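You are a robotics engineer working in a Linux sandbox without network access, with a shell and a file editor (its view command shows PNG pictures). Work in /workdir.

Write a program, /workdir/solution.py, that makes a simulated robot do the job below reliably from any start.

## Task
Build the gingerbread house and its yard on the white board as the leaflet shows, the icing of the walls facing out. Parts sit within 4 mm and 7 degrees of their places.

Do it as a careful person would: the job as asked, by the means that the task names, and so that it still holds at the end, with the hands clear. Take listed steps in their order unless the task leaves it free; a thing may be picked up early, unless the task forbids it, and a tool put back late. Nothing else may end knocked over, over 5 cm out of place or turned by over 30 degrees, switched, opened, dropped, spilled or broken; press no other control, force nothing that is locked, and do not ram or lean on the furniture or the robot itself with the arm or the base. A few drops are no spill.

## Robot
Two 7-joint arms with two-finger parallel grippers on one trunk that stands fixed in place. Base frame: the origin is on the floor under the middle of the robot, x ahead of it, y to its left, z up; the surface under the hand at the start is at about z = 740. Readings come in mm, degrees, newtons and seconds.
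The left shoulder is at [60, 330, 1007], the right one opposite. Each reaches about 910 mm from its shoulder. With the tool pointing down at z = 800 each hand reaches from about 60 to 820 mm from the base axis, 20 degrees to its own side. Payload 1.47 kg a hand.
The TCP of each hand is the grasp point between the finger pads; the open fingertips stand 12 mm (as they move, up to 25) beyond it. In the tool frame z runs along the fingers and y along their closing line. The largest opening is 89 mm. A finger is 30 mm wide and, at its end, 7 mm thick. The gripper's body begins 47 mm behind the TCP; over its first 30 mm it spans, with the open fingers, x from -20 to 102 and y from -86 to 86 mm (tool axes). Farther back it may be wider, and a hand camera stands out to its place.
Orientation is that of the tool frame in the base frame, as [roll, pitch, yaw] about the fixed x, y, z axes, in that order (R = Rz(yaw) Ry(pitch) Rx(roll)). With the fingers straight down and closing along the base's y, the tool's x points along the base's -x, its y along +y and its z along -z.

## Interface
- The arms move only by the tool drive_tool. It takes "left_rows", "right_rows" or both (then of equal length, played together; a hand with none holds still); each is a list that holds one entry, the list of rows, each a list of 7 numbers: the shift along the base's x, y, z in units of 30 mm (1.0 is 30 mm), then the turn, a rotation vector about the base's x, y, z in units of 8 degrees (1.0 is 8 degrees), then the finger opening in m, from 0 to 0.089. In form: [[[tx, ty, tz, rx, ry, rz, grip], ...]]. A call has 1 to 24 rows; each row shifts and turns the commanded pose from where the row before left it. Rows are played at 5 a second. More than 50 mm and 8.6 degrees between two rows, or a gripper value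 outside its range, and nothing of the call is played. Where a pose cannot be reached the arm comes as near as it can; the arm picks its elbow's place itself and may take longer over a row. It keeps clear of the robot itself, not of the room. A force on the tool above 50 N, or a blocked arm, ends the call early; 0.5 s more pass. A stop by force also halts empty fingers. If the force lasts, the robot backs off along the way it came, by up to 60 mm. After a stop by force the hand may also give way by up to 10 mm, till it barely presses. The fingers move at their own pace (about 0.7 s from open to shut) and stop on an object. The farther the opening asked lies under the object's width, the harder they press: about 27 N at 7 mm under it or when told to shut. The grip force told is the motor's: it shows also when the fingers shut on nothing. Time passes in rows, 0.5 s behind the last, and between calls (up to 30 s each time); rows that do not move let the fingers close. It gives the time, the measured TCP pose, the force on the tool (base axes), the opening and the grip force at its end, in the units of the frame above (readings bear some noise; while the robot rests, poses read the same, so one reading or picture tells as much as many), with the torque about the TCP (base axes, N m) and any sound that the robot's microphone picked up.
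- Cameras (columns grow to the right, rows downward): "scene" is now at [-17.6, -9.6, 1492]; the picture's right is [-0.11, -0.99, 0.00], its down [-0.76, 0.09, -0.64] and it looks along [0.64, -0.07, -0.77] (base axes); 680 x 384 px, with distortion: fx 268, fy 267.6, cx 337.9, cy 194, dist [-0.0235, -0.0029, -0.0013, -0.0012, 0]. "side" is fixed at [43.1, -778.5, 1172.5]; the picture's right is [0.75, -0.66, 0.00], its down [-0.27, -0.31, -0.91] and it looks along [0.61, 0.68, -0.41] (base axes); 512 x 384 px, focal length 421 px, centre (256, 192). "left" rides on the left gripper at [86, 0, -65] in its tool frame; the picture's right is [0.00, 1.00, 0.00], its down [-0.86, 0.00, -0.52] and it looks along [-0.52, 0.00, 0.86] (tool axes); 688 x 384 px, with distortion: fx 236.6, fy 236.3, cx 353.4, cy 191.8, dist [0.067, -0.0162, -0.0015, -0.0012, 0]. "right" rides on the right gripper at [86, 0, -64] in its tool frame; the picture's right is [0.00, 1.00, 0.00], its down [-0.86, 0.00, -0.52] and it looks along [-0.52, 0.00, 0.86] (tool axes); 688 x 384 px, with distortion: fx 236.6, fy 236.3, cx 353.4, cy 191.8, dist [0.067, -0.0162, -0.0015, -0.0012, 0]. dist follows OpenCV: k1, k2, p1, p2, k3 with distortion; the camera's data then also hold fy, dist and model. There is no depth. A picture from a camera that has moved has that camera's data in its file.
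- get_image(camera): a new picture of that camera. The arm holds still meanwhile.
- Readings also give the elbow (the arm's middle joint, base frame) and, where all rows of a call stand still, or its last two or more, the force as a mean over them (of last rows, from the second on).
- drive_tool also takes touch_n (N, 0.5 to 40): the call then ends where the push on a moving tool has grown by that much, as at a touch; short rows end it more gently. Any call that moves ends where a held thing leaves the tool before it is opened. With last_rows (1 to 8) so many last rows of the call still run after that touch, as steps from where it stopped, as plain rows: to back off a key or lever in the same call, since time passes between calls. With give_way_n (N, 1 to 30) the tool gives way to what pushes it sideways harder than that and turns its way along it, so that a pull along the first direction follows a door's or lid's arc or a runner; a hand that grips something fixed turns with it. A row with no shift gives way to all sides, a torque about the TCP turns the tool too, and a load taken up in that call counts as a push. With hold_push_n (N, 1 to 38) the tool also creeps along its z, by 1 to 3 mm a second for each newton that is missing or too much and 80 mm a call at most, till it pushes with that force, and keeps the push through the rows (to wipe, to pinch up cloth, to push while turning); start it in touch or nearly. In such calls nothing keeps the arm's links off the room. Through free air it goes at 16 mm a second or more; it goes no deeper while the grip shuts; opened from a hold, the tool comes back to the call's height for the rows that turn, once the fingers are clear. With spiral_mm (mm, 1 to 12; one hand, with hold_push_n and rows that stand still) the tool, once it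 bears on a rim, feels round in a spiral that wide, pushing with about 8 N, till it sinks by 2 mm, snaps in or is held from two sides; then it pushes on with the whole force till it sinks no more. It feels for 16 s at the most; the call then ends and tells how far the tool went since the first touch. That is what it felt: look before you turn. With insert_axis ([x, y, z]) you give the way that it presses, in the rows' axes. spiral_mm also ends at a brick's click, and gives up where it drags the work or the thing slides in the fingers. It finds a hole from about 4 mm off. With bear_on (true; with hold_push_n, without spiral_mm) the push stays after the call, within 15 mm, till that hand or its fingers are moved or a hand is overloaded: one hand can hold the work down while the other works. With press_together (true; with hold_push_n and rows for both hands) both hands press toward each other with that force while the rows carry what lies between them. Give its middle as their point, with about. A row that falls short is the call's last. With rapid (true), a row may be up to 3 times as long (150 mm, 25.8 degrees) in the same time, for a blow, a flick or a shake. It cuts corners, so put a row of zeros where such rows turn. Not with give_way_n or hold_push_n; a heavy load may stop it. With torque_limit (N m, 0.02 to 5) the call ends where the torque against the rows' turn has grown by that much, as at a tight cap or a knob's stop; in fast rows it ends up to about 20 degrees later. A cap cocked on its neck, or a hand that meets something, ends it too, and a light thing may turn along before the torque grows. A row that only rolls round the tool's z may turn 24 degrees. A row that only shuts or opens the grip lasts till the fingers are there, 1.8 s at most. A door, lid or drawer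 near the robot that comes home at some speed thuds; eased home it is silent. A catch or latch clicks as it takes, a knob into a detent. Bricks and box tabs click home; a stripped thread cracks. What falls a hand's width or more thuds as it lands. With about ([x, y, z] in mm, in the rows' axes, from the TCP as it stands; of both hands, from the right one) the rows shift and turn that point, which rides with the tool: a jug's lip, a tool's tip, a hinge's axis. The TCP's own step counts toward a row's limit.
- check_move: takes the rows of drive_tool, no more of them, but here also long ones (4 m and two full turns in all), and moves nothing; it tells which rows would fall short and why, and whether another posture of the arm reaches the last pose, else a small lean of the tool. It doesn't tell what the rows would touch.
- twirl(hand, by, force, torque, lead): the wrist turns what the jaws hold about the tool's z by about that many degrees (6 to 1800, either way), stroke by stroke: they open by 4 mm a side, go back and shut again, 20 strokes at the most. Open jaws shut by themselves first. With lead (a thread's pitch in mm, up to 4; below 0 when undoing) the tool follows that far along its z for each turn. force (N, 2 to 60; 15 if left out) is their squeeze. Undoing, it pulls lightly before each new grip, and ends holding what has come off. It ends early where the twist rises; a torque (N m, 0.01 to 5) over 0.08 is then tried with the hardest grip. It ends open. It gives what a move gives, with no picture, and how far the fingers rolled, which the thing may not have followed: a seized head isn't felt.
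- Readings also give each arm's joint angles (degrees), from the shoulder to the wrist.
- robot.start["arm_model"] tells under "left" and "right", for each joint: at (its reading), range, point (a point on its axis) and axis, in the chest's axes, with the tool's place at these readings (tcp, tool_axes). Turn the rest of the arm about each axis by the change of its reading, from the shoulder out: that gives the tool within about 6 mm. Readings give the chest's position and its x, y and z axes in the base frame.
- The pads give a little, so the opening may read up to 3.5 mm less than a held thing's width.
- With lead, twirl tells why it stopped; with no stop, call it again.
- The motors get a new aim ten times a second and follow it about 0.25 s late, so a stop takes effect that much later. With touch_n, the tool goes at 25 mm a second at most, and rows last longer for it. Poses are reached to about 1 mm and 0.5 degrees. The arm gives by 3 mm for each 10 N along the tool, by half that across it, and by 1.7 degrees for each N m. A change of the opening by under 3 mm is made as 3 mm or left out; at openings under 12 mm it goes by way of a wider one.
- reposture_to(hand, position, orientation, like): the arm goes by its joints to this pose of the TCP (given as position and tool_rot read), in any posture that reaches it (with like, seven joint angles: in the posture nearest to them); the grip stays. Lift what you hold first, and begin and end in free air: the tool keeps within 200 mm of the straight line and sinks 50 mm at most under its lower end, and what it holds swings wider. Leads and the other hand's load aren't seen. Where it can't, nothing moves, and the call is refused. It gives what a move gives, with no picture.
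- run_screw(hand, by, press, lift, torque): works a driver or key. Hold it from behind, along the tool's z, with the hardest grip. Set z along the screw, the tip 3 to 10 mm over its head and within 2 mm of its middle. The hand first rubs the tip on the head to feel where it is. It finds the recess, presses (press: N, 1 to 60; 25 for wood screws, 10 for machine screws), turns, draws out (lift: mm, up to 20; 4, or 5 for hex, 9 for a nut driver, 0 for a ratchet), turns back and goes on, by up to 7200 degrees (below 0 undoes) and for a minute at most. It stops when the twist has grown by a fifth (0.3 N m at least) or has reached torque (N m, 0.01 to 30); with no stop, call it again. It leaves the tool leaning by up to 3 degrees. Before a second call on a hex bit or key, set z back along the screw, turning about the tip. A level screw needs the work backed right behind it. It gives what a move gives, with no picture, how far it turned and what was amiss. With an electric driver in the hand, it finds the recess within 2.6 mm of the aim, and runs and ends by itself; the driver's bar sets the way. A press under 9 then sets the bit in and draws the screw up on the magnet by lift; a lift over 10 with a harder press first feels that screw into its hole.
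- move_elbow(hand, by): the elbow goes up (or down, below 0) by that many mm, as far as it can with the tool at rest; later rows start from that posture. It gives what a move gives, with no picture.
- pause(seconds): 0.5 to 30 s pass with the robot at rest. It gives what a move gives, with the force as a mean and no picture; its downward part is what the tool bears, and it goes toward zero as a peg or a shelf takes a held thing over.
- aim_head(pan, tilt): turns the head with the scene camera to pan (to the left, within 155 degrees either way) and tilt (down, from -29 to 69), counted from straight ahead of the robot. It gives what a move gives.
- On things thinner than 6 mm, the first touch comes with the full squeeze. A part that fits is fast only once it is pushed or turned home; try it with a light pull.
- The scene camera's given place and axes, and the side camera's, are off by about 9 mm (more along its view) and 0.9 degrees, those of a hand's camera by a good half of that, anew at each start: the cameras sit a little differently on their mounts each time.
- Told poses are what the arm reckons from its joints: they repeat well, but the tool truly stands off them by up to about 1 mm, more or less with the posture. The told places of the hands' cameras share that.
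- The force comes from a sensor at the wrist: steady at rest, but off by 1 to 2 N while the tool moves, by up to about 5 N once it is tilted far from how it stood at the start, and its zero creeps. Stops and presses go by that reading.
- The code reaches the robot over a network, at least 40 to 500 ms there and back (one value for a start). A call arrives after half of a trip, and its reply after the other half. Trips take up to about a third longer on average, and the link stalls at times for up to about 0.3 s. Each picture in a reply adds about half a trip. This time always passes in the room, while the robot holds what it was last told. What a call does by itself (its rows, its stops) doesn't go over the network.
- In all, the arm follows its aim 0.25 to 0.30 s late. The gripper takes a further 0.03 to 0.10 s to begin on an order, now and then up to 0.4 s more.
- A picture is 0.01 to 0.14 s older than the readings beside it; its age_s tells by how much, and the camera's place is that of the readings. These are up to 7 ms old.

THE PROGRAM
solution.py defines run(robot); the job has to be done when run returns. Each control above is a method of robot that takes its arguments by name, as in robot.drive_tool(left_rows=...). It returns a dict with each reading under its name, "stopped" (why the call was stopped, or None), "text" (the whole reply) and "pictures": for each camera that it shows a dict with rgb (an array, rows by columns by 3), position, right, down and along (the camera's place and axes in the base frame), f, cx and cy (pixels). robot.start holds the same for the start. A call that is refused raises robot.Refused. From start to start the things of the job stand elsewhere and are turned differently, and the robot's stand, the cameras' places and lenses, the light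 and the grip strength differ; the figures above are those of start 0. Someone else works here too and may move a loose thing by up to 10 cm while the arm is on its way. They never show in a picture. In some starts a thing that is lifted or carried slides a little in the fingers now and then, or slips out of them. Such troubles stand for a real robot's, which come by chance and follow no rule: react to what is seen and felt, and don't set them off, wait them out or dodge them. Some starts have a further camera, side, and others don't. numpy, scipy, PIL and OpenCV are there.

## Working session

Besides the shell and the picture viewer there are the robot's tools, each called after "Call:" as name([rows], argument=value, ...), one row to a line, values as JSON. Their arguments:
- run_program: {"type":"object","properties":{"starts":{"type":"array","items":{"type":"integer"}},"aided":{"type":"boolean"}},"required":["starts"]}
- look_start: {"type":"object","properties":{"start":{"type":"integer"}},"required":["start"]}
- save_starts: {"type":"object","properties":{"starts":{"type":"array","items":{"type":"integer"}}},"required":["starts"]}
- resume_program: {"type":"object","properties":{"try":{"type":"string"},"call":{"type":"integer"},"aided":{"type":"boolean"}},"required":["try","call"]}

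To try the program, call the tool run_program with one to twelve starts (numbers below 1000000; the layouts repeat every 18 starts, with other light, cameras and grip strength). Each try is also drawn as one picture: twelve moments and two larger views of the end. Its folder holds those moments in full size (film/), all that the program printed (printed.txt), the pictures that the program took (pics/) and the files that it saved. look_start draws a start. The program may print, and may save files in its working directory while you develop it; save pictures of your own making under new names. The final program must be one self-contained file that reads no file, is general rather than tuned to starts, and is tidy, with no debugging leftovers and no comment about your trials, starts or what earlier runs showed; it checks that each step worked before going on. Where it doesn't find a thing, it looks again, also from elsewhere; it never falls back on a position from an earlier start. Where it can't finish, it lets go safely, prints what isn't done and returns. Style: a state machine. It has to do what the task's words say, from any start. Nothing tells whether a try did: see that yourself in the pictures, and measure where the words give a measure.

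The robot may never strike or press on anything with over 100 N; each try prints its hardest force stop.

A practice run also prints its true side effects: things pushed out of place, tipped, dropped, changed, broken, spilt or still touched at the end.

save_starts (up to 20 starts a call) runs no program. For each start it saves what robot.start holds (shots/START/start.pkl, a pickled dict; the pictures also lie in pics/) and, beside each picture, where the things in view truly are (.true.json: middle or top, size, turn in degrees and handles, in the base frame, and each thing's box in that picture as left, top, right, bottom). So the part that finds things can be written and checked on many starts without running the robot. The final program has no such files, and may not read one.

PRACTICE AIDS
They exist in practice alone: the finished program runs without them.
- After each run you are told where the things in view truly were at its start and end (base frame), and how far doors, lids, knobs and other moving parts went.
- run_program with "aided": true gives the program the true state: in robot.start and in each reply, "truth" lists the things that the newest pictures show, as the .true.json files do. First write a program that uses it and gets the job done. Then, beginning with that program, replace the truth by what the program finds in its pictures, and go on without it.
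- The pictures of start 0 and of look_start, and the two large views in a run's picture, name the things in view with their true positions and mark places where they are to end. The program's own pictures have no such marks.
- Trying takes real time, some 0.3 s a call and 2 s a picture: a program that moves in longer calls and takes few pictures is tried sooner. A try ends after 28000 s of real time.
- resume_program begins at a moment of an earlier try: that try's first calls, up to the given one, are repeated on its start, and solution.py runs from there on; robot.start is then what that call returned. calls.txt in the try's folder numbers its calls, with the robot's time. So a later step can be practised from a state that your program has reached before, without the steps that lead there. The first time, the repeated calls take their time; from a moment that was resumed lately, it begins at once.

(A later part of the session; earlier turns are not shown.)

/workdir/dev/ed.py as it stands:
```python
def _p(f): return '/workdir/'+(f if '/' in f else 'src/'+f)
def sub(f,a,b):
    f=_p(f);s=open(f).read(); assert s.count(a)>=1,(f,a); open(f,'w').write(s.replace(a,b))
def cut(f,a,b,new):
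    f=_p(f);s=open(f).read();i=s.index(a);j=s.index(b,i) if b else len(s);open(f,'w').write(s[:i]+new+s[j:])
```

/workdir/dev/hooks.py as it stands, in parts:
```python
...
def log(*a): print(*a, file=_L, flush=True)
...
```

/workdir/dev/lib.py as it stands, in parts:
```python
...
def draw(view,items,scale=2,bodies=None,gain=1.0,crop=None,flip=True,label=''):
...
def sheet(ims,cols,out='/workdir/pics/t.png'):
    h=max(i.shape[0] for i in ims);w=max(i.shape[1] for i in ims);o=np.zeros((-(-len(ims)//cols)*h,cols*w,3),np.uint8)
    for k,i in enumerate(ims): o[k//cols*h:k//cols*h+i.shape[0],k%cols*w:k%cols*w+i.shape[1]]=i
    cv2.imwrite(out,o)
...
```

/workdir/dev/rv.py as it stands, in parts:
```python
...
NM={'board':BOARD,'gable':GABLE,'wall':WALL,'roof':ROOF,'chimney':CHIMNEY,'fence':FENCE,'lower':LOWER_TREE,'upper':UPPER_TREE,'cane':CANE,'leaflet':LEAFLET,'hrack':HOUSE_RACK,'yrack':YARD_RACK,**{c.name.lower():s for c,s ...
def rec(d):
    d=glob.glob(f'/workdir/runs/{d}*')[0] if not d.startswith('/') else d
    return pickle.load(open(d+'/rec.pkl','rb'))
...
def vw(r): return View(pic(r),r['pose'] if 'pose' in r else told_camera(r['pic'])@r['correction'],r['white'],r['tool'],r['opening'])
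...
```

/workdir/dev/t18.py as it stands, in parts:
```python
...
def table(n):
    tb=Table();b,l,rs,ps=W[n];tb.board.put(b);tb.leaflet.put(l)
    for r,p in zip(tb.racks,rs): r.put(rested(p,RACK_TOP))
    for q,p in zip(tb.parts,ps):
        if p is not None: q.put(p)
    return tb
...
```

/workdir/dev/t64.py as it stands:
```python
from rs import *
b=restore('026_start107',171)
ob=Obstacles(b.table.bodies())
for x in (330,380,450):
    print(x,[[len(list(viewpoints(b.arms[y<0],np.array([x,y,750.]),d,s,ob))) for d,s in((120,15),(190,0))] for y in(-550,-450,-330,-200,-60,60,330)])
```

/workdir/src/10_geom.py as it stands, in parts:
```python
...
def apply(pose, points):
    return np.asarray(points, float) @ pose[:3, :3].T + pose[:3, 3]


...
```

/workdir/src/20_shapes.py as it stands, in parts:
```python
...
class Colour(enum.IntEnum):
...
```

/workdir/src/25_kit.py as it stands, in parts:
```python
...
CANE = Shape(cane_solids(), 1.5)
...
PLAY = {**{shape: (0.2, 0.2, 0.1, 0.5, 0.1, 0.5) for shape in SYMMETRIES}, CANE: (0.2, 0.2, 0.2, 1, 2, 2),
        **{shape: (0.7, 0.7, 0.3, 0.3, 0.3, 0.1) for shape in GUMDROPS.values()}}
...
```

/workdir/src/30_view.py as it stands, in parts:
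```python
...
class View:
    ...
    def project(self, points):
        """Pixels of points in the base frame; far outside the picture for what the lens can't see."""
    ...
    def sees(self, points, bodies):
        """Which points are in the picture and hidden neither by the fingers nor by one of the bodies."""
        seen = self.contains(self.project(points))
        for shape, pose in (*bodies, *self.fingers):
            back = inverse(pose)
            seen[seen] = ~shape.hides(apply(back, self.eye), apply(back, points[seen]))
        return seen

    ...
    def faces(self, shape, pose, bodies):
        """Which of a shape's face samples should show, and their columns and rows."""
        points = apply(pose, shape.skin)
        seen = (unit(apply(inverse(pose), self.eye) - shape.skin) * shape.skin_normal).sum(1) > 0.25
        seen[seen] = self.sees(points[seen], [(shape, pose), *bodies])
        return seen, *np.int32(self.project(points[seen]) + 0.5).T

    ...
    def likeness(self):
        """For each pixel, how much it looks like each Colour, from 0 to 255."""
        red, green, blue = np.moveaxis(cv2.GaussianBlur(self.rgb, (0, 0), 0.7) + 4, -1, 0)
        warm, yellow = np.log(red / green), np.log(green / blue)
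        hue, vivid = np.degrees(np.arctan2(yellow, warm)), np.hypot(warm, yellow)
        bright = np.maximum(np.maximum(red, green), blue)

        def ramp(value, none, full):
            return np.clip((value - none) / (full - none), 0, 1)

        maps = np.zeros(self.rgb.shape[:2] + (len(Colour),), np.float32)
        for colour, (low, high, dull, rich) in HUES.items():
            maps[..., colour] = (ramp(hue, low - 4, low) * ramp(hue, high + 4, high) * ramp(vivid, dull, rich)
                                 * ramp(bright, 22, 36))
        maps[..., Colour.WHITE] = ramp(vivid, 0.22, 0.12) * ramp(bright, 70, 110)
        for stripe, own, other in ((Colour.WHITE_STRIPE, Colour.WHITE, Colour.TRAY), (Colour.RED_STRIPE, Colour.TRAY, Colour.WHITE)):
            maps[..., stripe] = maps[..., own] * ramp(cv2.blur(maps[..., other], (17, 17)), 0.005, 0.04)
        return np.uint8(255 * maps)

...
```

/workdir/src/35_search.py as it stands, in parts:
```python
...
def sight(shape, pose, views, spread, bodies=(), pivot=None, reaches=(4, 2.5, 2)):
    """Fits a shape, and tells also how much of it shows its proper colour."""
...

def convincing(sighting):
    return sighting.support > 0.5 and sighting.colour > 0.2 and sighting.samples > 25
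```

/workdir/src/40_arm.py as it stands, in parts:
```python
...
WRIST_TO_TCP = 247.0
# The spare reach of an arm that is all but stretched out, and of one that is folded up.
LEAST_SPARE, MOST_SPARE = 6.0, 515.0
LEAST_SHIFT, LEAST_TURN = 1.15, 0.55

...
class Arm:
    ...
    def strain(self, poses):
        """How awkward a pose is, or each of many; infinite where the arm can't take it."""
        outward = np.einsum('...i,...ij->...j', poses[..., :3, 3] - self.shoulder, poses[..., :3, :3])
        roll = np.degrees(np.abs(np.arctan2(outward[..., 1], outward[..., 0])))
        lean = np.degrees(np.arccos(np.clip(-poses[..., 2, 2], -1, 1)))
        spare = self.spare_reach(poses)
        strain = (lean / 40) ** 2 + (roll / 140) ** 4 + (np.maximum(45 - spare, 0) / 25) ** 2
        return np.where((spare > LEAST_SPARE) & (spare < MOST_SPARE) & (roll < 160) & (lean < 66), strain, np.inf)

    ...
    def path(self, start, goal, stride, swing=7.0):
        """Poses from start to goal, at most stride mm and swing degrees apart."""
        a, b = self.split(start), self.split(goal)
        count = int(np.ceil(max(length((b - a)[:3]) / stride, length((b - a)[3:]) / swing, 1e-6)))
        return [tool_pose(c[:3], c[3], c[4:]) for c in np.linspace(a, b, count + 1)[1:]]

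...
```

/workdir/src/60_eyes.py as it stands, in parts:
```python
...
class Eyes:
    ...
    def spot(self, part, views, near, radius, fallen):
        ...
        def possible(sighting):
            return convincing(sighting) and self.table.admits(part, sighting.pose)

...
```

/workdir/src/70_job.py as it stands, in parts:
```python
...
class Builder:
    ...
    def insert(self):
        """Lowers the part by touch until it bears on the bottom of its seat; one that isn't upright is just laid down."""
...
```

```bash
cd /workdir && ./sm 028 | grep -v ": [LR][0-9.]* c a i([-0-9]*)$" | cut -c1-220; cat dev/fin.py; cd dev && python fin.py 028_start113 028_start114 028_start115 028_start116 028_start117 028_start118 026_start107 026_start108 026_start110 026_start111 026_start112 027_start109
```

```text
== 028_start113
 ORIENT CALIBRATE SURVEY
#158 right wall: L2.0 c a i(1) INSPECT
#192 left roof: L7.7 c a Tai a i(-3)
#219 right roof: R6.8 c SLIP mf SEEK INSPECT
#354 right lower tree half: R1.4 c a i(2)(2)
#376 left upper tree half: R3.7 c a Tai SHOW Tsh c a i(0)
#411 right upper tree half: R3.7 c a Tai SHOW Tsh c a i(1) Tch
#500 yellow gumdrop: R7.5
#502 yellow gumdrop: R7.5
#524 purple gumdrop: R7.2 Tap
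#526 purple gumdrop: R7.2 Tap
#528 purple gumdrop: R7.2 c a i(0) INSPECT FINISH END 1092s calls 555 pics 181 cpu 176 mem 502
== 028_start114
 ORIENT CALIBRATE SURVEY
#108 window gable: L1.3 c a Tai SHOW Tsh c a i(-1)
#167 right wall: L1.3 c a i(0) INSPECT
#326 right lower tree half: R1.4 c a i(8)(8) SHOW c a i(8)(8) a i(10)(10) a i(0)
#441 right candy cane: R4.0 c a i(7)(8) SHOW c a i(-0)
#516 purple gumdrop: L7.1 c a i(0) INSPECT FINISH END 1198s calls 545 pics 170 cpu 144 mem 499
== 028_start115
 ORIENT CALIBRATE SURVEY
#88 purple gumdrop: L19.2>a free spot c a i(-0)
#135 window gable: L1.9 c a i(9)(4)
#161 left wall: L1.5 c a i(3)(3)
#187 right wall: L1.5 c a i(11)(-0) INSPECT
#282 left fence: R2.8 c a i(8)(0)
#367 left upper tree half: R3.7 c a i(4)(4)
#455 red gumdrop: R8.0 c a Tai i(-0)
#478 yellow gumdrop: R7.2 c Tca a i(2)
#498 purple gumdrop: L7.1 c a i(-0) INSPECT FINISH END 983s calls 530 pics 159 cpu 150 mem 500
== 028_start116
 ORIENT CALIBRATE SURVEY
#157 right wall: L1.7 c a i(-0) INSPECT
#470 purple gumdrop: R7.2 c a i(-0) INSPECT FINISH END 979s calls 501 pics 153 cpu 135 mem 500
== 028_start117
 ORIENT CALIBRATE SURVEY mf
#106 door gable: L1.2 c a i(0) Tch SEEK INSPECT
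#153 window gable: L1.8 c a i(7)(-0)
#205 right wall: L1.9 c a i(0) INSPECT
#452 right candy cane: R3.5 SEEK
#492 right candy cane: R3.6 c a i(9)(1)
#559 purple gumdrop: L7.1 c a Tai a i(-0) INSPECT FINISH END 1247s calls 594 pics 193 cpu 230 mem 697
== 028_start118
 ORIENT CALIBRATE SURVEY
#108 window gable: L1.3 c Tca SHOW Tsh c a i(1)
#164 right wall: L1.3 c a i(0) INSPECT
#283 right fence: R2.7 c a i(4)(3)
#406 right candy cane: R3.3 c a i(0) Tch
#430 red gumdrop: R7.1 c Tca a i(-0)
#468 purple gumdrop: R7.3 c a i(0) INSPECT FINISH END 959s calls 493 pics 158 cpu 139 mem 502
"fin.py RUNPREFIX...: sheet of the last close views of the finished work"
from rv import *
ims=[]
for d in sorted(sum((glob.glob(f'/workdir/runs/{a}*') for a in sys.argv[1:]),[])):
    R=rec(d);ids=[i for i,r in enumerate(R) if r['state']=='inspect'][-3:]
    for i in ids[:2]:
        v=vw(R[i]);b=[p for n,p in R[i]['bodies'] if n=='board'][0];u=v.project(apply(b,[(0,-20,30)]))[0]
        im=cv2.resize(np.clip(v.rgb[:,:,::-1],0,255).astype(np.uint8),None,fx=1.3,fy=1.3,interpolation=cv2.INTER_CUBIC)
        im=cv2.getRectSubPix(im,(400,340),(float(u[0]*1.3),float(u[1]*1.3)))[::-1,::-1].copy();cv2.putText(im,d.split('/')[-1],(3,14),0,.5,(255,0,0),1);ims.append(im)
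sheet(ims,4)
```

View /workdir/pics/t.png

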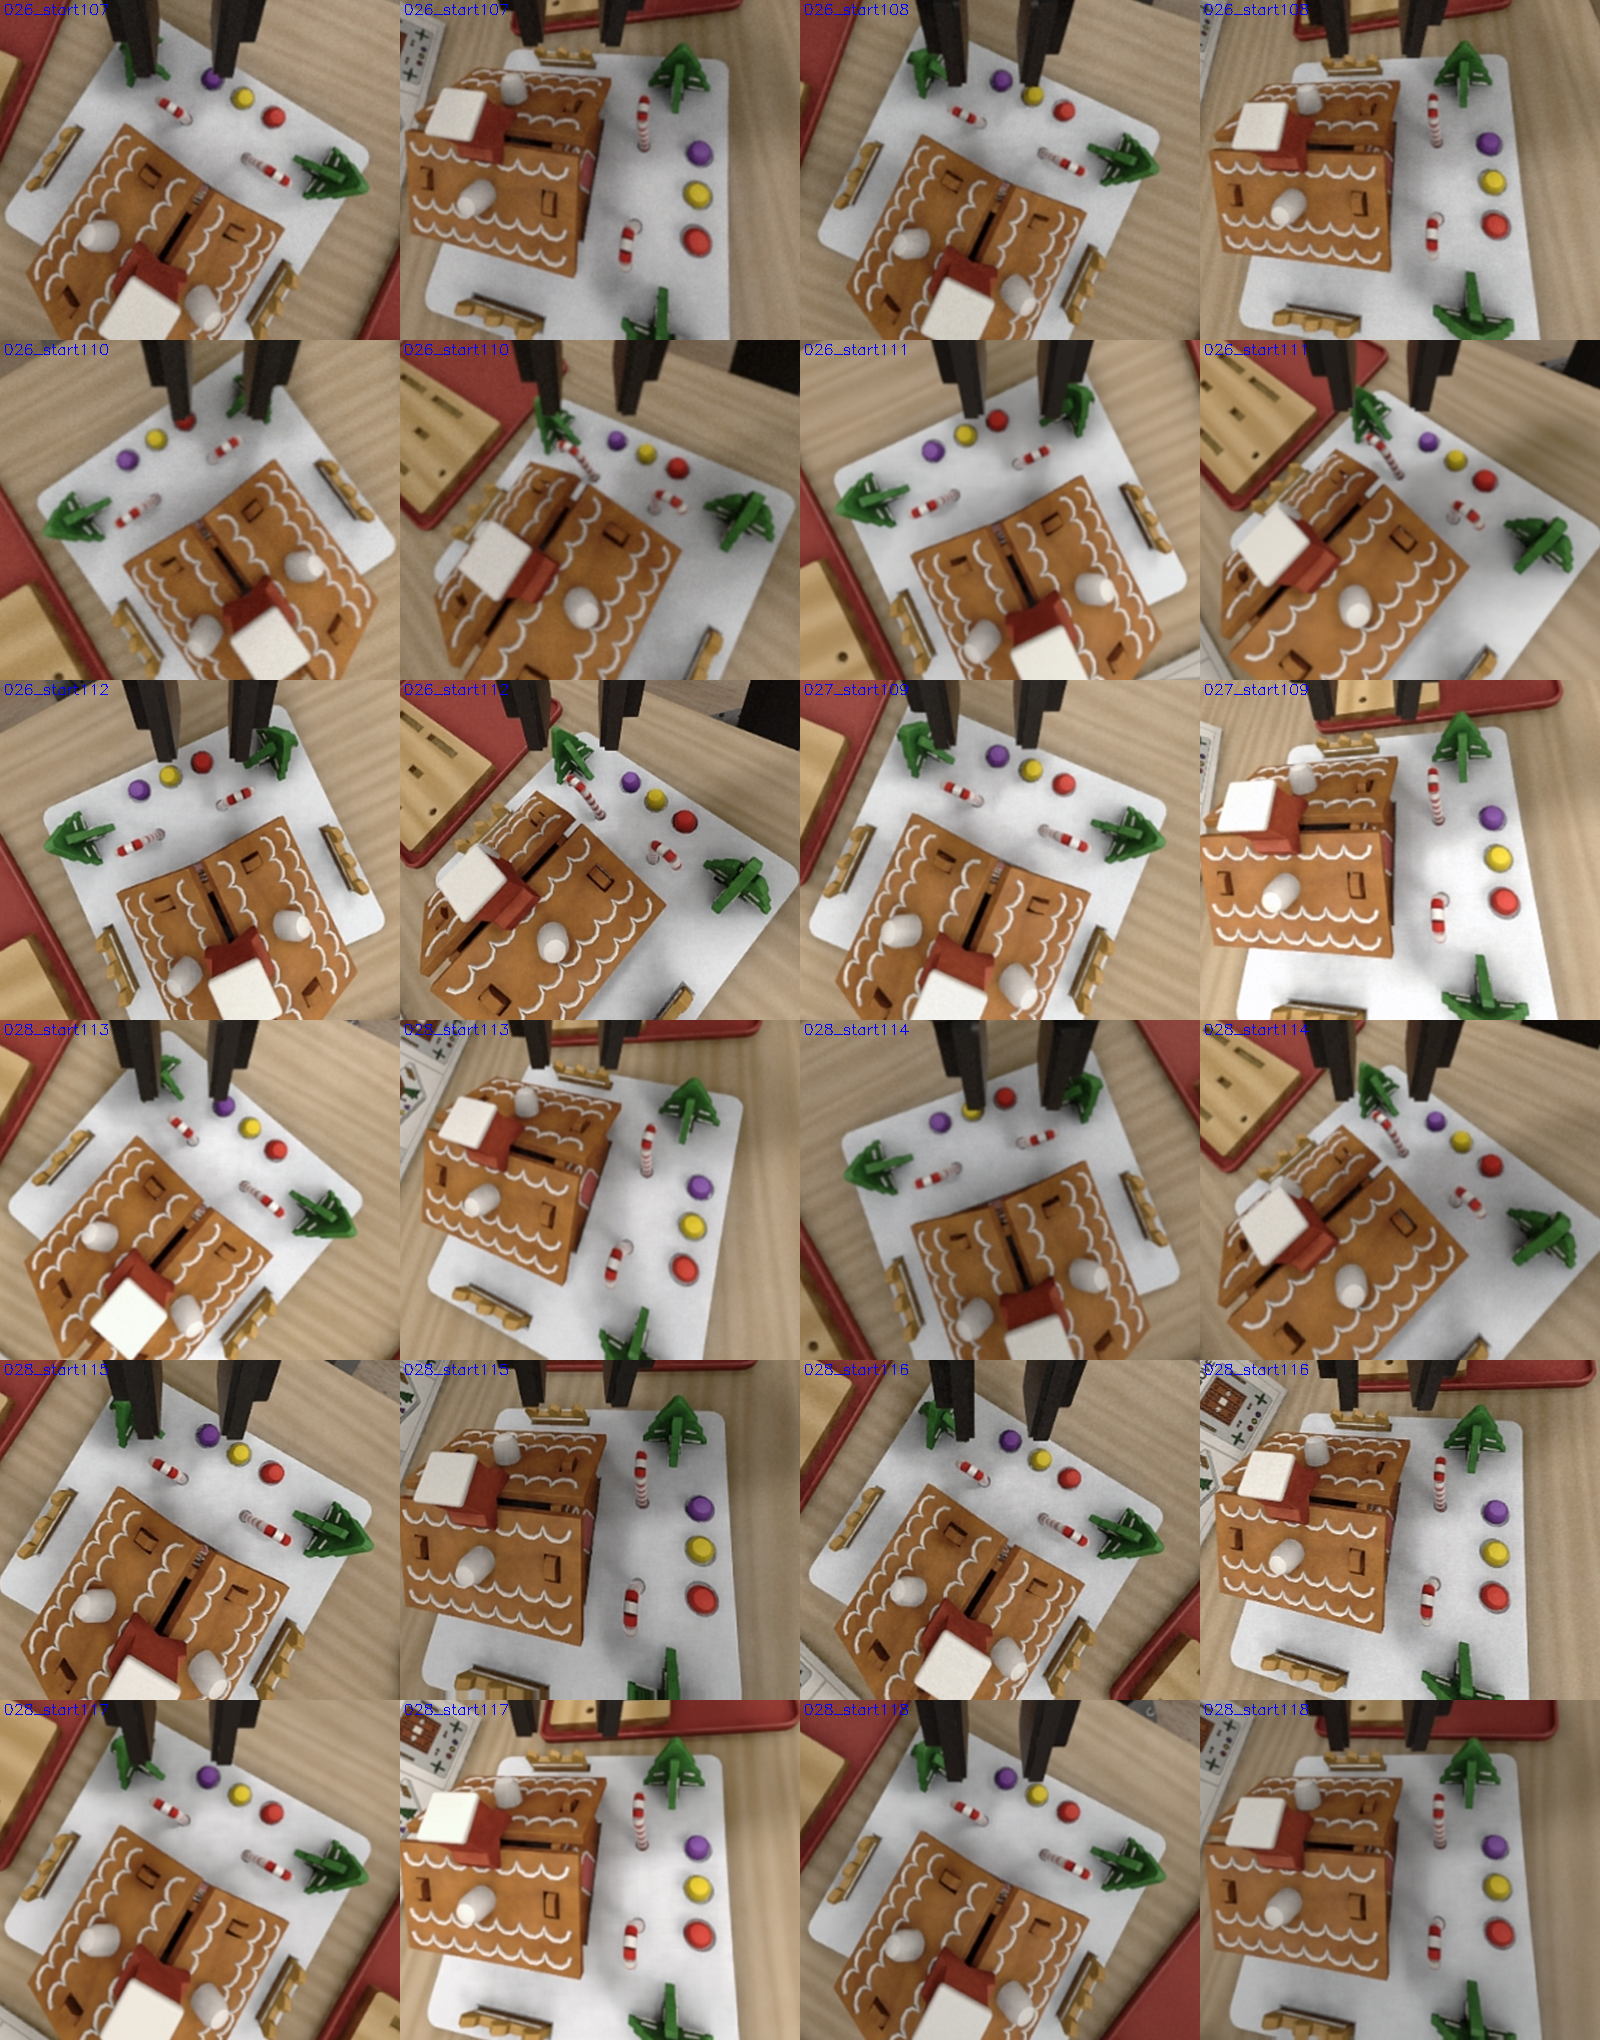

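```bash
cd /workdir && grep -m1 -B2 "move failed" runs/028_start117/log.txt | cut -c1-170; awk '/#106 /,/#153 /' runs/028_start117/log.txt | grep -A12 " CHECK" | grep -v "search rack\|fit rack"| cut -c1-140 | head -12;  awk '/#106 /,/#153 /' runs/028_start117/log.txt | tail -9 | cut -c1-140; awk '/#452 /,/#495 /' runs/028_start117/log.txt | grep -v "search rack\|search cane" | cut -c1-140 | head -34; awk '/#500 /,/#532 /' runs/028_start113/log.txt | grep "PLAN\|meas\|reg " | cut -c1-140
```

```text
    search purple v[14, 15, 16, 17, 18, 19, 20] s0.83 c0.78 n203 [ 301.9 -218.7  739.4] 
    search purple v[14, 15, 16, 17, 18, 19, 20] s0.84 c0.78 n202 [ 301.7 -218.5  739.9] 
      move failed right [24.2 58.9 55.2  6.3 -4.3  9.7] F [-0.2  0.   0.4] J [  23. -116.  -46.  181.  -38.   89.    9.] spare 513
313s #127 CHECK 
    fit board v[52] s0.86 c0.00 n364 [ 0.1  0.5 -0.1  0.   0.   0. ] 
    meas gable v[52] s0.43 c0.62 n147  | +0.13 [-4.4  0.1 -0.7 -0.  -4.7 -0.9] TAKEN 
      reg door gable None [518.  -88.9 799.7] [0.08, 0.0, 1.0]
    fit board v[52, 53, 54] s0.83 c0.00 n1245 [-0.3 -0.  -0.2 -0.  -0.  -0.1] 
    meas gable v[52, 53, 54] s0.48 c0.64 n570  | +0.00 [ 0.3 -0.3 -0.1  0.6  0.1 -0.1] 
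319s #132 SEEK door gable
    fit board v[55] s0.86 c0.00 n199 [-0.  -0.1  0.   0.  -0.   0. ] 
    search gable v[59, 60, 61] s0.54 c0.85 n612 [516.4 -93.1 746.7] 
    search gable v[59, 60, 61] s0.54 c0.84 n618 [516.2 -92.4 746.8] 
    search gable v[59, 60, 61] s0.55 c0.85 n614 [516.4 -92.5 746.7] 
    search gable v[59, 60, 61] s0.54 c0.85 n615 [516.3 -92.6 746.8] 
363s #147 INSPECT 
    search rack v[62, 63, 64] s0.72 c0.98 n2075 [522.  -92.7 758.1] 
    fit board v[62, 63, 64] s0.87 c0.00 n1228 [-0.1  0.   0.2 -0.   0.   0. ] 
    meas gable v[62, 63, 64] s0.63 c0.68 n515  | +0.00 [ 0.6 -0.2 -0.1  0.5  0.2 -0.8] 
383s #153 PLAN window gable
938s #452 PLAN right candy cane
    right cost 3.5 w7.8 to right candy cane grasp [12.2  0.  70.9] [-0.2  0.  -1. ] cam [ 1.   0.  -0.2] cpu 0.4
938s #452 APPROACH 
    fit rack v[146] s0.68 c0.00 n481 [ 0.7  1.7  0.  -0.   0.   0. ] 
    seen cane v[146] s0.70 c0.19 n143 [-0.1  0.1  0.1 -0.3 -0.5  0.1] 
944s #454 SEEK right candy cane
    fit board v[147] s0.86 c0.00 n146 [ 0.5 -0.3  0.   0.  -0.  -0.1] 
    fit rack v[147] s0.93 c0.00 n151 [-0.6  1.5  0.   0.  -0.  -0.1] 
    fit rack v[147] s0.79 c0.00 n148 [ 2.3  3.5  0.   0.  -0.   0. ] 
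    fit rack v[148, 149, 150] s0.75 c0.00 n891 [-0.  0.  0.  0.  0.  0.] 
    sight cane v[147, 148, 149, 150] s0.72 c0.22 n622 [-1.3  0.4  1.  -0.1  1.6  0.1] 
    sight cane v[147, 148, 149, 150] s0.48 c0.03 n593 [ 0.9 -0.2 -2.3 -0.2 -0.7  0.7] 
    sight cane v[151, 152, 153] s0.71 c0.30 n622 [-0.9  0.4  0.4 -0.1  1.3  0. ] 
    sight cane v[151, 152, 153] s0.43 c0.09 n599 [ 0.8 -0.1  0.6  0.7 -1.5 -0.4] 
    sight cane v[154, 155, 156, 157, 158, 159, 160, 161] s0.73 c0.31 n1707 [-1.2  0.3  0.8 -0.1  1.7  0.4] 
    sight cane v[154, 155, 156, 157, 158, 159, 160, 161] s0.47 c0.07 n1720 [ 0.4 -0.5  0.8 -0.1 -0.6  2.1] 
    sight cane v[162, 163, 164] s0.71 c0.32 n632 [-0.9  0.5  0.7 -0.2  1.2  0.3] 
    sight cane v[162, 163, 164] s0.42 c0.08 n608 [ 0.6 -0.5  0.9  0.1 -1.   0.1] 
      reg right candy cane a rack [ 546.  -492.7  781.3] [-0.06, -0.0, 1.0]
1058s #492 PLAN right candy cane
    right cost 3.6 w7.8 to right candy cane grasp [12.2  0.  70.9] [-0.2  0.  -1. ] cam [ 1.   0.  -0.2] cpu 0.4
1058s #492 APPROACH 
    fit rack v[165] s0.71 c0.00 n484 [ 0.3 -0.   0.  -0.   0.  -0. ] 
    seen cane v[165] s0.71 c0.18 n164 [-0.2  0.1  0.1  0.1 -0.3 -0.1] 
1070s #494 GRASP 
      grip 0.0 -> 8.0 27.8 N F [-0.3  0.1  2.1]
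    learn cane v[166] s0.66 c0.01 n185 [ 0.4  0.1 -0.1  0.   0.2 -0. ] 
1079s #500 CARRY 
    meas cane v[167] s0.64 c0.01 n222  | +0.00 [ 2.   0.   1.4 -0.   0.9 -0. ] 
    fit board v[168] s0.89 c0.00 n304 [-2.   0.4  0.   0.   0.   0.1] 
1084s #503 AIM 
    meas cane v[169] s0.72 c0.57 n222  | +0.01 [ 2.6  0.   1.7 -0.   1.2 -0. ] 
    fit board v[169] s0.86 c0.00 n331 [ 0.6  0.2 -0.2  0.   0.  -0. ] 
1087s #505 INSERT 
988s #500 PLAN yellow gumdrop
    meas yellow v[162] s0.75 c0.89 n71  | -0.01 [-0.   0.1  0.   0.   0.  -0.6] 
      reg yellow gumdrop None [ 422.1 -278.6  754.8] [-0.06, 0.08, 0.99]
994s #502 PLAN yellow gumdrop
    meas yellow v[163] s0.77 c0.93 n71  | -0.01 [ 0.1  0.1 -0.  -1.3  2.  23.5] 
      reg yellow gumdrop None [ 422.1 -278.5  754. ] [0.0, -0.0, 1.0]
998s #504 PLAN yellow gumdrop
    meas yellow v[164] s0.76 c0.90 n71  | -0.01 [-0.2 -0.2  0.  -0.   0.  -9.4] 
      reg yellow gumdrop None [ 422.4 -278.7  754. ] [0.0, 0.0, 1.0]
    meas yellow v[166] s0.75 c0.76 n64  | +0.02 [ 1.1  0.   1.1 -0.   4.5 -0. ] 
    meas yellow v[168] s0.78 c0.83 n64  | +0.01 [-0.9 -0.  -0.8 -0.   3.4 -0. ] 
    meas yellow v[169] s0.69 c0.88 n63  | +0.00 [ 0.3 -0.2 -0.   0.   0.  -0. ] 
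1027s #524 PLAN purple gumdrop
    meas purple v[170] s0.15 c0.00 n71  | +0.66 [ 46.8 -18.1  -0.    0.   -0.    7.7] TAKEN 
      reg purple gumdrop None [ 441.1 -424.8  754.2] [0.01, -0.01, 1.0]
1033s #526 PLAN purple gumdrop
    meas purple v[171] s0.14 c0.00 n71  | +0.89 [ 36.8 -16.6  -0.7   0.5  -0.4  32.6] TAKEN 
      reg purple gumdrop None [ 433.5 -385.1  754. ] [0.0, -0.0, 1.0]
1036s #528 PLAN purple gumdrop
    meas purple v[172] s0.81 c0.95 n71  | +0.00 [  0.7  -0.2  -0.   -0.    0.  -28.7] 
      reg purple gumdrop None [ 432.9 -384.6  754. ] [-0.0, 0.0, 1.0]
    meas purple v[174] s0.76 c0.26 n62  | +0.04 [ -3.5   0.    3.7  -0.  -11.9   0. ] 
    meas purple v[176] s0.79 c0.76 n62  | -0.28 [ 15.   -0.  -22.5  -0.  -29.1   0. ] 
    meas purple v[177] s0.67 c1.00 n59  | +0.00 [-1.   0.6 -0.1 -0.  -0.1  0. ] 
    meas chimney v[178, 179, 180] s0.68 c0.93 n657  | +0.03 [ 0.2 -0.7 -1.1 -1.2 -0.  -0.2] 
    meas fence v[178, 179, 180] s0.69 c0.37 n472  | +0.00 [ 0.5  0.1 -1.4  1.8 -0.2  0.3] 
    meas fence v[178, 179, 180] s0.70 c0.39 n409  | +0.00 [-0.1 -0.2 -0.   0.3 -0.  -0.5] 
    meas upper v[178, 179, 180] s0.61 c0.71 n367  | +0.00 [-0.7 -0.6  0.   0.6 -0.1  0.1] 
    meas upper v[178, 179, 180] s0.60 c0.74 n312  | +0.06 [-1.   0.7 -0.6  0.1  1.9  2.5] 
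    meas cane v[178, 179, 180] s0.66 c0.50 n500  | -0.00 [-0.7  0.3  0.4  0.2  1.3  1.4] 
    meas cane v[178, 179, 180] s0.66 c0.53 n478  | +0.01 [-0.5  0.1 -0.5 -0.1  1.9  0.7] 
    meas red v[178, 179, 180] s0.69 c0.35 n155  | +0.02 [-0.6  0.2 -1.2  2.1  1.1  4. ] 
    meas yellow v[178, 179, 180] s0.70 c0.80 n165  | +0.00 [-0.4 -0.  -0.2 -0.   0.   0. ] 
    meas purple v[178, 179, 180] s0.71 c0.95 n139  | +0.00 [ 0.6  0.1 -1.1 -1.9 -2.8  3.5] 
```

```bash
cd /workdir/dev && cat > t65.py <<'E'
from rv import *
R=rec('028_start117');ims=[]
for nm,ids in(('gable',(52,53,54,59,60,62)),('cane',(146,151,152,153,165,166))):
  for i in ids:
    r=R[i];f=[(NM[n],p) for n,p in r['fits'] if n==nm]
    f=f[-1:] if nm=='gable' else f[:1]
    ims.append(draw(vw(r),f,2.2 if nm=='gable' else 2.6,gain=1.1,flip=r['tool'] is not None,label=f"{i} {r['state']}",crop=(400,340)))
sheet(ims,4)
E
python t65.py; cd ..; for k in "seen cane" "meas cane" "seen gable" "seen fence" "seen wall"; do echo -n "$k: "; grep -h "$k" runs/02[2-8]*/log.txt | sed -E 's/.* s([0-9.]+) c([0-9.]+).*/\1 \2/' | python -c "
import sys,numpy as np
a=np.loadtxt(sys.stdin);print(len(a),'support',np.percentile(a[:,0],[0,3,10,50]).round(2),'colour',np.percentile(a[:,1],[0,3,10,50]).round(2))"; done; for k in gable wall roof chimney fence lower upper cane red yellow purple; do echo -n "check $k: "; grep -h -A2 " CHECK" runs/02[2-8]*/log.txt | grep "meas $k" | sed -E 's/.* s([0-9.]+) c([0-9.]+).*/\1 \2/' | python -c "
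import sys,numpy as np
a=np.loadtxt(sys.stdin);print(len(a),'support',np.sort(a[:,0])[:5],np.median(a[:,0]),'colour',np.sort(a[:,1])[:5],np.median(a[:,1]))"; done
```

```text
seen cane: 52 support [0.63 0.66 0.67 0.72] colour [0.18 0.19 0.24 0.4 ]
meas cane: 255 support [0.5  0.55 0.57 0.69] colour [0.   0.   0.01 0.52]
seen gable: 49 support [0.59 0.63 0.66 0.73] colour [0.89 0.89 0.95 0.99]
seen fence: 48 support [0.63 0.65 0.7  0.74] colour [0.55 0.59 0.6  0.75]
seen wall: 50 support [0.63 0.72 0.73 0.82] colour [0.91 0.91 0.93 0.97]
check gable: 50 support [0.43 0.55 0.55 0.56 0.59] 0.72 colour [0.57 0.62 0.66 0.72 0.77] 0.97
check wall: 49 support [0.61 0.66 0.68 0.68 0.69] 0.8 colour [0.82 0.88 0.89 0.93 0.94] 1.0
check roof: 49 support [0.42 0.5  0.61 0.62 0.63] 0.74 colour [0.7  0.72 0.72 0.74 0.74] 0.77
check chimney: 24 support [0.65 0.66 0.67 0.68 0.68] 0.715 colour [0.9  0.91 0.91 0.91 0.91] 0.92
check fence: 47 support [0.56 0.58 0.61 0.62 0.63] 0.74 colour [0.44 0.45 0.49 0.5  0.5 ] 0.78
check lower: 46 support [0.43 0.5  0.52 0.55 0.55] 0.685 colour [0.66 0.73 0.77 0.78 0.97] 1.0
check upper: 46 support [0.53 0.56 0.56 0.57 0.57] 0.645 colour [0.79 0.91 0.91 0.91 0.93] 0.98
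check cane: 46 support [0.62 0.62 0.64 0.65 0.67] 0.735 colour [0.58 0.59 0.6  0.64 0.64] 0.72
check red: 25 support [0.22 0.62 0.65 0.65 0.66] 0.71 colour [0.22 0.77 0.8  0.82 0.83] 0.86
check yellow: 27 support [0.22 0.23 0.3  0.6  0.64] 0.7 colour [0.3  0.33 0.45 0.87 0.88] 0.93
check purple: 26 support [0.61 0.62 0.62 0.64 0.66] 0.695 colour [0.76 0.81 0.82 0.83 0.84] 0.96
```

View /workdir/pics/t.png

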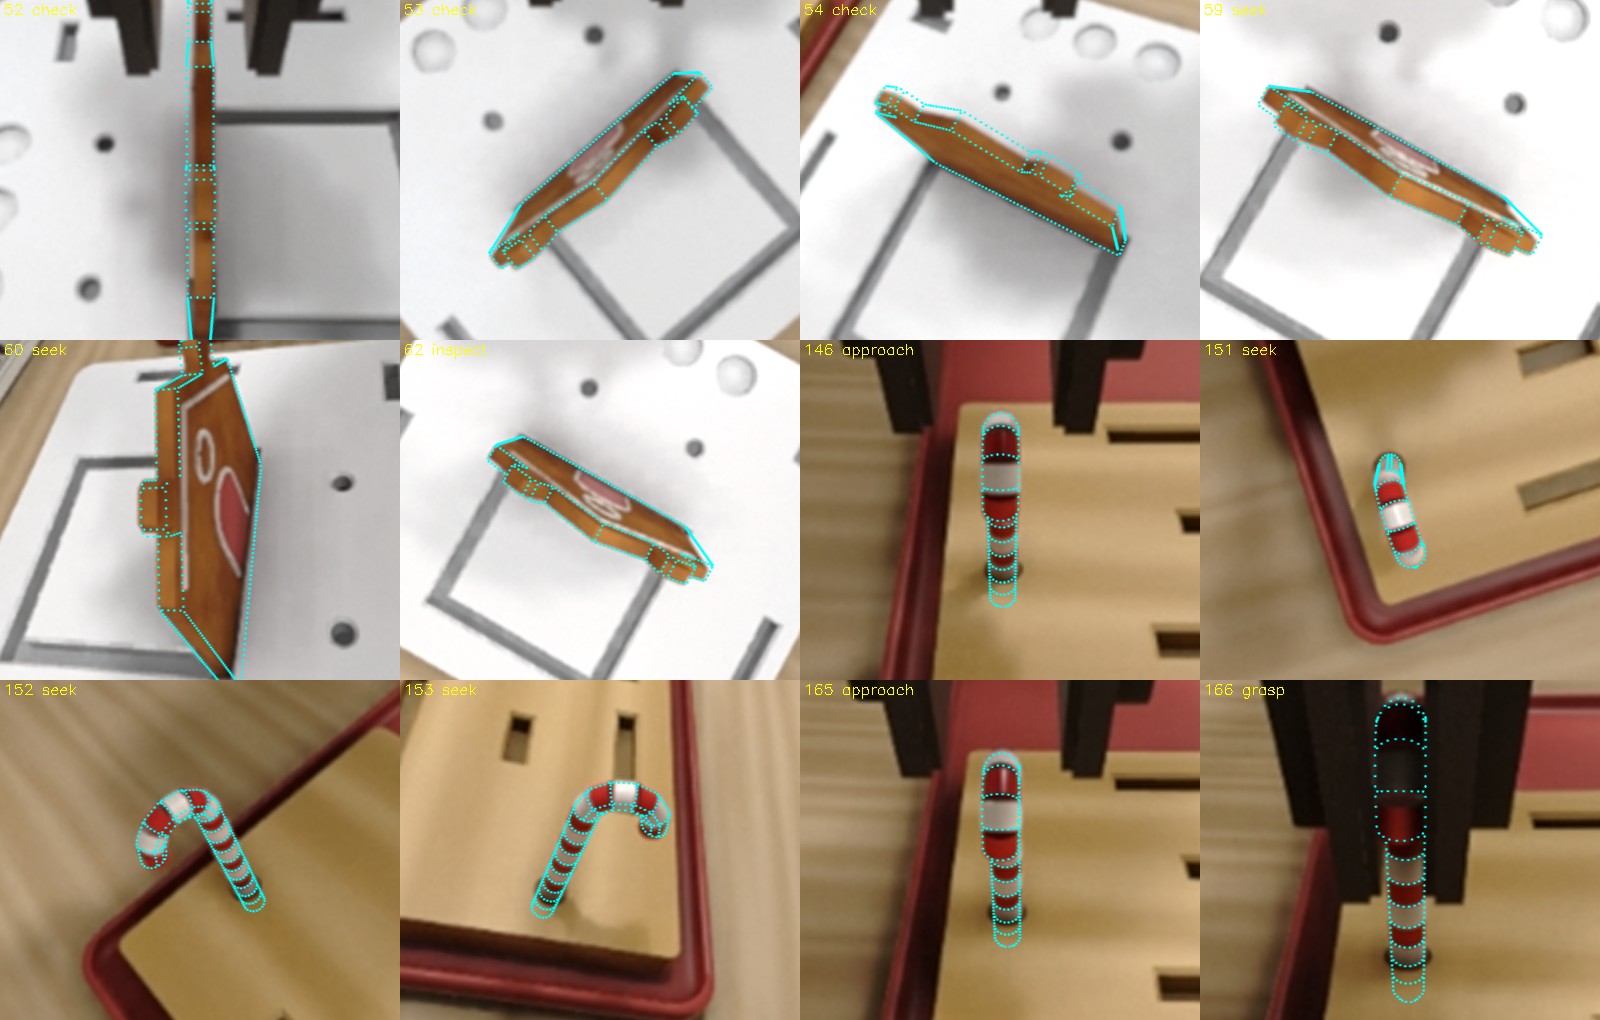

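```bash
cd /workdir/dev && cat > t66.py <<'E'
from rv import *
def stats(px):
    r,g,b=(px+4).T;w,y=np.log(r/g),np.log(g/b);return 'vivid',np.percentile(np.hypot(w,y),[25,50,75]).round(2),'hue',np.percentile(np.degrees(np.arctan2(y,w)),[25,50,75]).round(),'bright',np.percentile(px.max(1),[25,50]).round()
for run in('028_start117','028_start114','026_start110','026_start112'):
    R=rec(run)
    ids=[i for i,r in enumerate(R) if r['state']=='approach' and 'cane' in r['part']]
    for i in ids[-1:]:
        r=R[i];v=vw(r);P=[p for n,p in r['fits'] if n=='cane'][0];bodies=[(NM[n],p) for n,p in r['bodies'] if n!='cane']
        seen,u,w=v.faces(CANE,P,bodies);rgb=cv2.GaussianBlur(v.rgb,(0,0),.7)
        for c in(Colour.WHITE_STRIPE,Colour.RED_STRIPE):
            m=CANE.skin_colour[seen]==c;print(run,i,c.name,*stats(rgb[w[m],u[m]]),'like',(v.likeness[w[m],u[m],c].mean()/255).round(2))
        b=dict(r['bodies'])['yrack'];pts=apply(b,[(x,y,-19) for x in range(150,200,5) for y in range(-60,60,10)]+[(-x,y,-19) for x in range(150,200,5) for y in range(-60,60,10)]);pts=pts[v.sees(pts,bodies)]
        if len(pts):
            u,w=np.int32(v.project(pts)).T;print('      table',*stats(rgb[w,u]))
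E
python t66.py
```

```text
028_start117 165 WHITE_STRIPE vivid [0.18 0.27 0.41] hue [37. 45. 51.] bright [111. 130.] like 0.2
028_start117 165 RED_STRIPE vivid [0.85 1.   1.22] hue [20. 24. 34.] bright [ 92. 102.] like 0.16
      table vivid [0.34 0.42 0.47] hue [59. 63. 65.] bright [116. 125.]
028_start114 138 WHITE_STRIPE vivid [0.11 0.17 0.56] hue [44. 50. 54.] bright [ 85. 116.] like 0.49
028_start114 138 RED_STRIPE vivid [0.78 1.26 1.48] hue [14. 22. 29.] bright [84. 90.] like 0.38
      table vivid [0.25 0.28 0.35] hue [56. 58. 60.] bright [119. 134.]
026_start110 144 WHITE_STRIPE vivid [0.18 0.32 0.44] hue [42. 49. 54.] bright [ 88. 114.] like 0.2
026_start110 144 RED_STRIPE vivid [0.83 1.16 1.56] hue [16. 27. 34.] bright [86. 97.] like 0.31
      table vivid [0.28 0.3  0.34] hue [58. 60. 62.] bright [123. 131.]
026_start112 156 WHITE_STRIPE vivid [0.13 0.2  0.54] hue [38. 45. 50.] bright [ 85. 116.] like 0.39
026_start112 156 RED_STRIPE vivid [0.93 1.24 1.39] hue [17. 20. 30.] bright [ 87. 101.] like 0.33
      table vivid [0.26 0.3  0.36] hue [57. 59. 61.] bright [112. 125.]
```

```bash
cd /workdir && python - <<'E'
import sys; sys.path.insert(0,'dev')
from ed import *
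sub('30_view.py', """        for stripe, own, other in ((Colour.WHITE_STRIPE, Colour.WHITE, Colour.TRAY), (Colour.RED_STRIPE, Colour.TRAY, Colour.WHITE)):
            maps[..., stripe] = maps[..., own] * ramp(cv2.blur(maps[..., other], (17, 17)), 0.005, 0.04)
""", """        whitish, reddish = maps[..., Colour.WHITE], maps[..., [Colour.TRAY, Colour.BRICK]].max(-1)
        for stripe, own, other in ((Colour.WHITE_STRIPE, whitish, reddish), (Colour.RED_STRIPE, reddish, whitish)):
            maps[..., stripe] = own * ramp(cv2.blur(other, (17, 17)), 0.005, 0.04)
""")
sub('35_search.py', """def convincing(sighting):
    return sighting.support > 0.5 and sighting.colour > 0.2 and sighting.samples > 25
""", """def convincing(sighting, leniency=0.0):
    return sighting.support > 0.5 - leniency and sighting.colour > 0.2 - leniency and sighting.samples > 25
""")
sub('60_eyes.py', "return convincing(sighting) and self.table.admits", "return convincing(sighting, 0.05) and self.table.admits")
sub('40_arm.py', """# The spare reach of an arm that is all but stretched out, and of one that is folded up.
LEAST_SPARE, MOST_SPARE = 6.0, 515.0
""", """# The spare reach of an arm that is all but stretched out, and of one that is all but folded up.
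LEAST_SPARE, MOST_SPARE = 6.0, 460.0
""")
sub('40_arm.py', """        strain = (lean / 40) ** 2 + (roll / 140) ** 4 + (np.maximum(45 - spare, 0) / 25) ** 2
        return np.where((spare > LEAST_SPARE) & (spare < MOST_SPARE) & (roll < 160)""", """        strain = (lean / 40) ** 2 + (roll / 140) ** 4 + ((spare - np.clip(spare, 45, MOST_SPARE)) / 25) ** 2
        return np.where((spare > LEAST_SPARE) & (roll < 160)""")
E
cd dev && python t64.py && cat > t67.py <<'E'
from rv import *
out=[]
for run in sorted(glob.glob('/workdir/runs/02[468]*')):
    R=rec(run)
    for i,r in enumerate(R):
        if r['state']=='approach' and 'cane' in r['part']:
            P=[p for n,p in r['fits'] if n=='cane']
            if P:
                bodies=[(NM[n],p) for n,p in r['bodies'] if n!='cane'];f=sight(CANE,P[0],[vw(r)],PLAY[CANE],bodies,P[0]);out.append(round(f.colour,2))
print(sorted(out))
R=rec('020_start79');print([(i,r['state'],r['part']) for i,r in enumerate(R) if 'cane' in r['part'] and r['state']=='seek'][:14])
E
python t67.py; ls t5*.py
```

```text
330 [[7, 7], [7, 8], [7, 8], [7, 8], [7, 7], [7, 7], [7, 8]]
380 [[7, 8], [7, 7], [7, 8], [7, 7], [7, 8], [7, 8], [7, 8]]
450 [[7, 8], [7, 8], [7, 8], [7, 8], [8, 8], [8, 8], [7, 8]]
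[0.27, 0.29, 0.29, 0.3, 0.32, 0.33, 0.34, 0.37, 0.44, 0.46, 0.46, 0.47, 0.47, 0.47, 0.47, 0.48, 0.48, 0.48, 0.5, 0.52, 0.53, 0.54, 0.54, 0.55, 0.56, 0.56, 0.57, 0.57, 0.58, 0.58, 0.64, 0.69, 0.71, 0.73, 0.74, 0.75, 0.76, 0.78, 0.9]
[(214, 'seek', 'right candy cane'), (215, 'seek', 'right candy cane'), (216, 'seek', 'right candy cane'), (217, 'seek', 'right candy cane'), (218, 'seek', 'right candy cane'), (219, 'seek', 'right candy cane'), (220, 'seek', 'right candy cane'), (221, 'seek', 'right candy cane'), (222, 'seek', 'right candy cane'), (223, 'seek', 'right candy cane'), (224, 'seek', 'right candy cane'), (225, 'seek', 'right candy cane'), (226, 'seek', 'right candy cane'), (227, 'seek', 'right candy cane')]
t5.py
t50.py
t51.py
t52.py
t53.py
t54.py
t55.py
```

```bash
cd /workdir && grep -c "" /dev/null; for r in 026_start108 026_start112 028_start113; do echo == $r; awk '/PLAN right roof/{n++} n==1' runs/$r/log.txt | sed -n '1,/SEEK/p' | cut -c1-175; done; echo; for f in runs/01[7-9]*/log.txt runs/02[0-8]*/log.txt; do awk -v f=$f '/ PLAN /{p=$0; sub(/.* PLAN /,"",p)} /STOP.*(left the|leaves|slip|lost)/{print f, p, substr($0,1,120)}' $f; done | cut -c1-200
```

```text
0
== 026_start108
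486s #236 PLAN right roof
    right cost 7.5 w17 to right roof grasp [ 0.   1.6 37.8] [ 0.   0.3 -0.9] cam [-0.   0.9  0.3] cpu 0.0
486s #236 APPROACH 
    meas roof v[81] s0.78 c0.78 n237  | -0.00 [-0.4  1.1  0.  -0.   0.  -0.6] 
      reg right roof None [561.5 213.1 758. ] [0.0, 0.0, 1.0]
500s #240 GRASP 
      grip 12.0 -> 16.8 10.6 N F [ 0.3 -0.1 -0.3]
    learn roof v[82] s0.81 c0.71 n230 [-0.2 -0.1 -2.1 -0.4  0.  -0.1] 
      STOP drive_tool stopped in row 4 (right hand): the held thing left the tool; the commanded pose is now the measured one
      move failed right [-0.7 -0.1 -0.1  0.1  0.  -0. ] F [ 0.1  0.2 -0.5] J [ 43.  64.  20.  52. -40.  61.  77.] spare 23
513s #249 CARRY 
      grip 12.0 -> 12.0 0.1 N F [ 0.2  0.1 -0.5]
      grip 12.0 -> 12.0 0.1 N F [ 0.1  0.1 -0.5]
515s #251 SEEK right roof
== 026_start112
490s #205 PLAN right roof
    left cost 8.0 w17 to right roof grasp [-1.  -3.7 39. ] [ 0.1  0.5 -0.9] cam [0.2 0.8 0.5] cpu 0.0
490s #205 APPROACH 
    meas roof v[69] s0.78 c0.80 n272  | -0.00 [-1.9 -0.5  0.  -0.  -0.   0. ] 
      reg right roof None [553.7 369.6 758.1] [0.0, -0.0, 1.0]
495s #207 GRASP 
      grip 12.0 -> 16.0 14.6 N F [ 0.6 -0.2  0.1]
    learn roof v[70] s0.58 c0.78 n250 [-0.4 -0.4  0.9  1.7 -0.4 -0. ] 
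508s #214 CARRY 
    meas roof v[71] s0.60 c0.79 n249  | +0.02 [ 0.6  1.   0.6 -0.3 -1.2  1.4] 
      STOP drive_tool stopped in row 6 (left hand): the held thing left the tool; the commanded pose is now the measured one
      SOUND heard: thud
      move failed left [-295.  -277.3   70.1  -25.2    7.8  -22.9] F [ 0.4 -0.5  0.1] J [-14. -10.  11. 141.  23.  20. -36.] spare 51
      grip 12.0 -> 12.4 0.1 N F [ 0.4 -0.2  0. ]
513s #217 SEEK right roof
== 028_start113
466s #219 PLAN right roof
    right cost 6.8 w17 to right roof grasp [ 0.   1.6 37.8] [ 0.   0.3 -0.9] cam [-0.   0.9  0.3] cpu 0.0
466s #219 APPROACH 
    meas roof v[73] s0.78 c0.78 n239  | -0.00 [ 0.4 -0.4 -0.  -0.   0.  -0.5] 
      reg right roof None [515.  260.2 758.1] [-0.0, 0.0, 1.0]
478s #223 GRASP 
      grip 12.0 -> 16.6 14.3 N F [0.1 0.  0.2]
    learn roof v[74] s0.74 c0.73 n237 [-0.3  0.2 -1.4 -1.6  0.1  0. ] 
492s #234 CARRY 
    meas roof v[75] s0.66 c0.73 n253  | +0.00 [-0.   0.1 -0.5 -0.5  0.2 -0. ] 
      STOP drive_tool stopped in row 4 (right hand): the held thing left the tool; the commanded pose is now the measured one
      move failed right [-223.3 -296.   175.8  -15.2  -14.5  -54.4] F [ 0.5 -0.4 -0.3] J [ 40.  49.  24.  65. -31.  52.  34.] spare 295
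      grip 12.0 -> 11.9 0.0 N F [ 0.6 -0.1 -0.1]
496s #237 SEEK right roof

runs/018_start58/log.txt right roof       STOP drive_tool stopped in row 11 (left hand): the held thing left the tool; the commanded pose is now the measure
runs/018_start58/log.txt left candy cane       STOP drive_tool stopped in row 17 (right hand): the held thing left the tool; the commanded pose is now the measur
runs/021_start87/log.txt window gable       STOP drive_tool stopped in row 9 (left hand): the held thing left the tool; the commanded pose is now the measured
runs/022_start92/log.txt window gable       STOP drive_tool stopped in row 6 (left hand): the held thing left the tool; the commanded pose is now the measured
runs/022_start92/log.txt left roof       STOP drive_tool stopped in row 5 (left hand): the held thing left the tool; the commanded pose is now the measured
runs/022_start95/log.txt left upper tree half       STOP drive_tool stopped in row 4 (right hand): the held thing left the tool; the commanded pose is now the measure
runs/022_start95/log.txt yellow gumdrop       STOP drive_tool stopped in row 13 (right hand): the held thing left the tool; the commanded pose is now the measur
runs/022_start97/log.txt right wall       STOP drive_tool stopped in row 4 (left hand): the held thing left the tool; the commanded pose is now the measured
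runs/024_start100/log.txt red gumdrop       STOP drive_tool stopped in row 4 (right hand): the held thing left the tool; the commanded pose is now the measure
runs/025_start100/log.txt red gumdrop       STOP drive_tool stopped in row 22 (left hand): the held thing left the tool; the commanded pose is now the measure
runs/025_start100/log.txt yellow gumdrop       STOP drive_tool stopped in row 24 (right hand): the held thing left the tool; the commanded pose is now the measur
runs/026_start108/log.txt right roof       STOP drive_tool stopped in row 4 (right hand): the held thing left the tool; the commanded pose is now the measure
runs/026_start112/log.txt right roof       STOP drive_tool stopped in row 6 (left hand): the held thing left the tool; the commanded pose is now the measured
runs/028_start113/log.txt right roof       STOP drive_tool stopped in row 4 (right hand): the held thing left the tool; the commanded pose is now the measure
```

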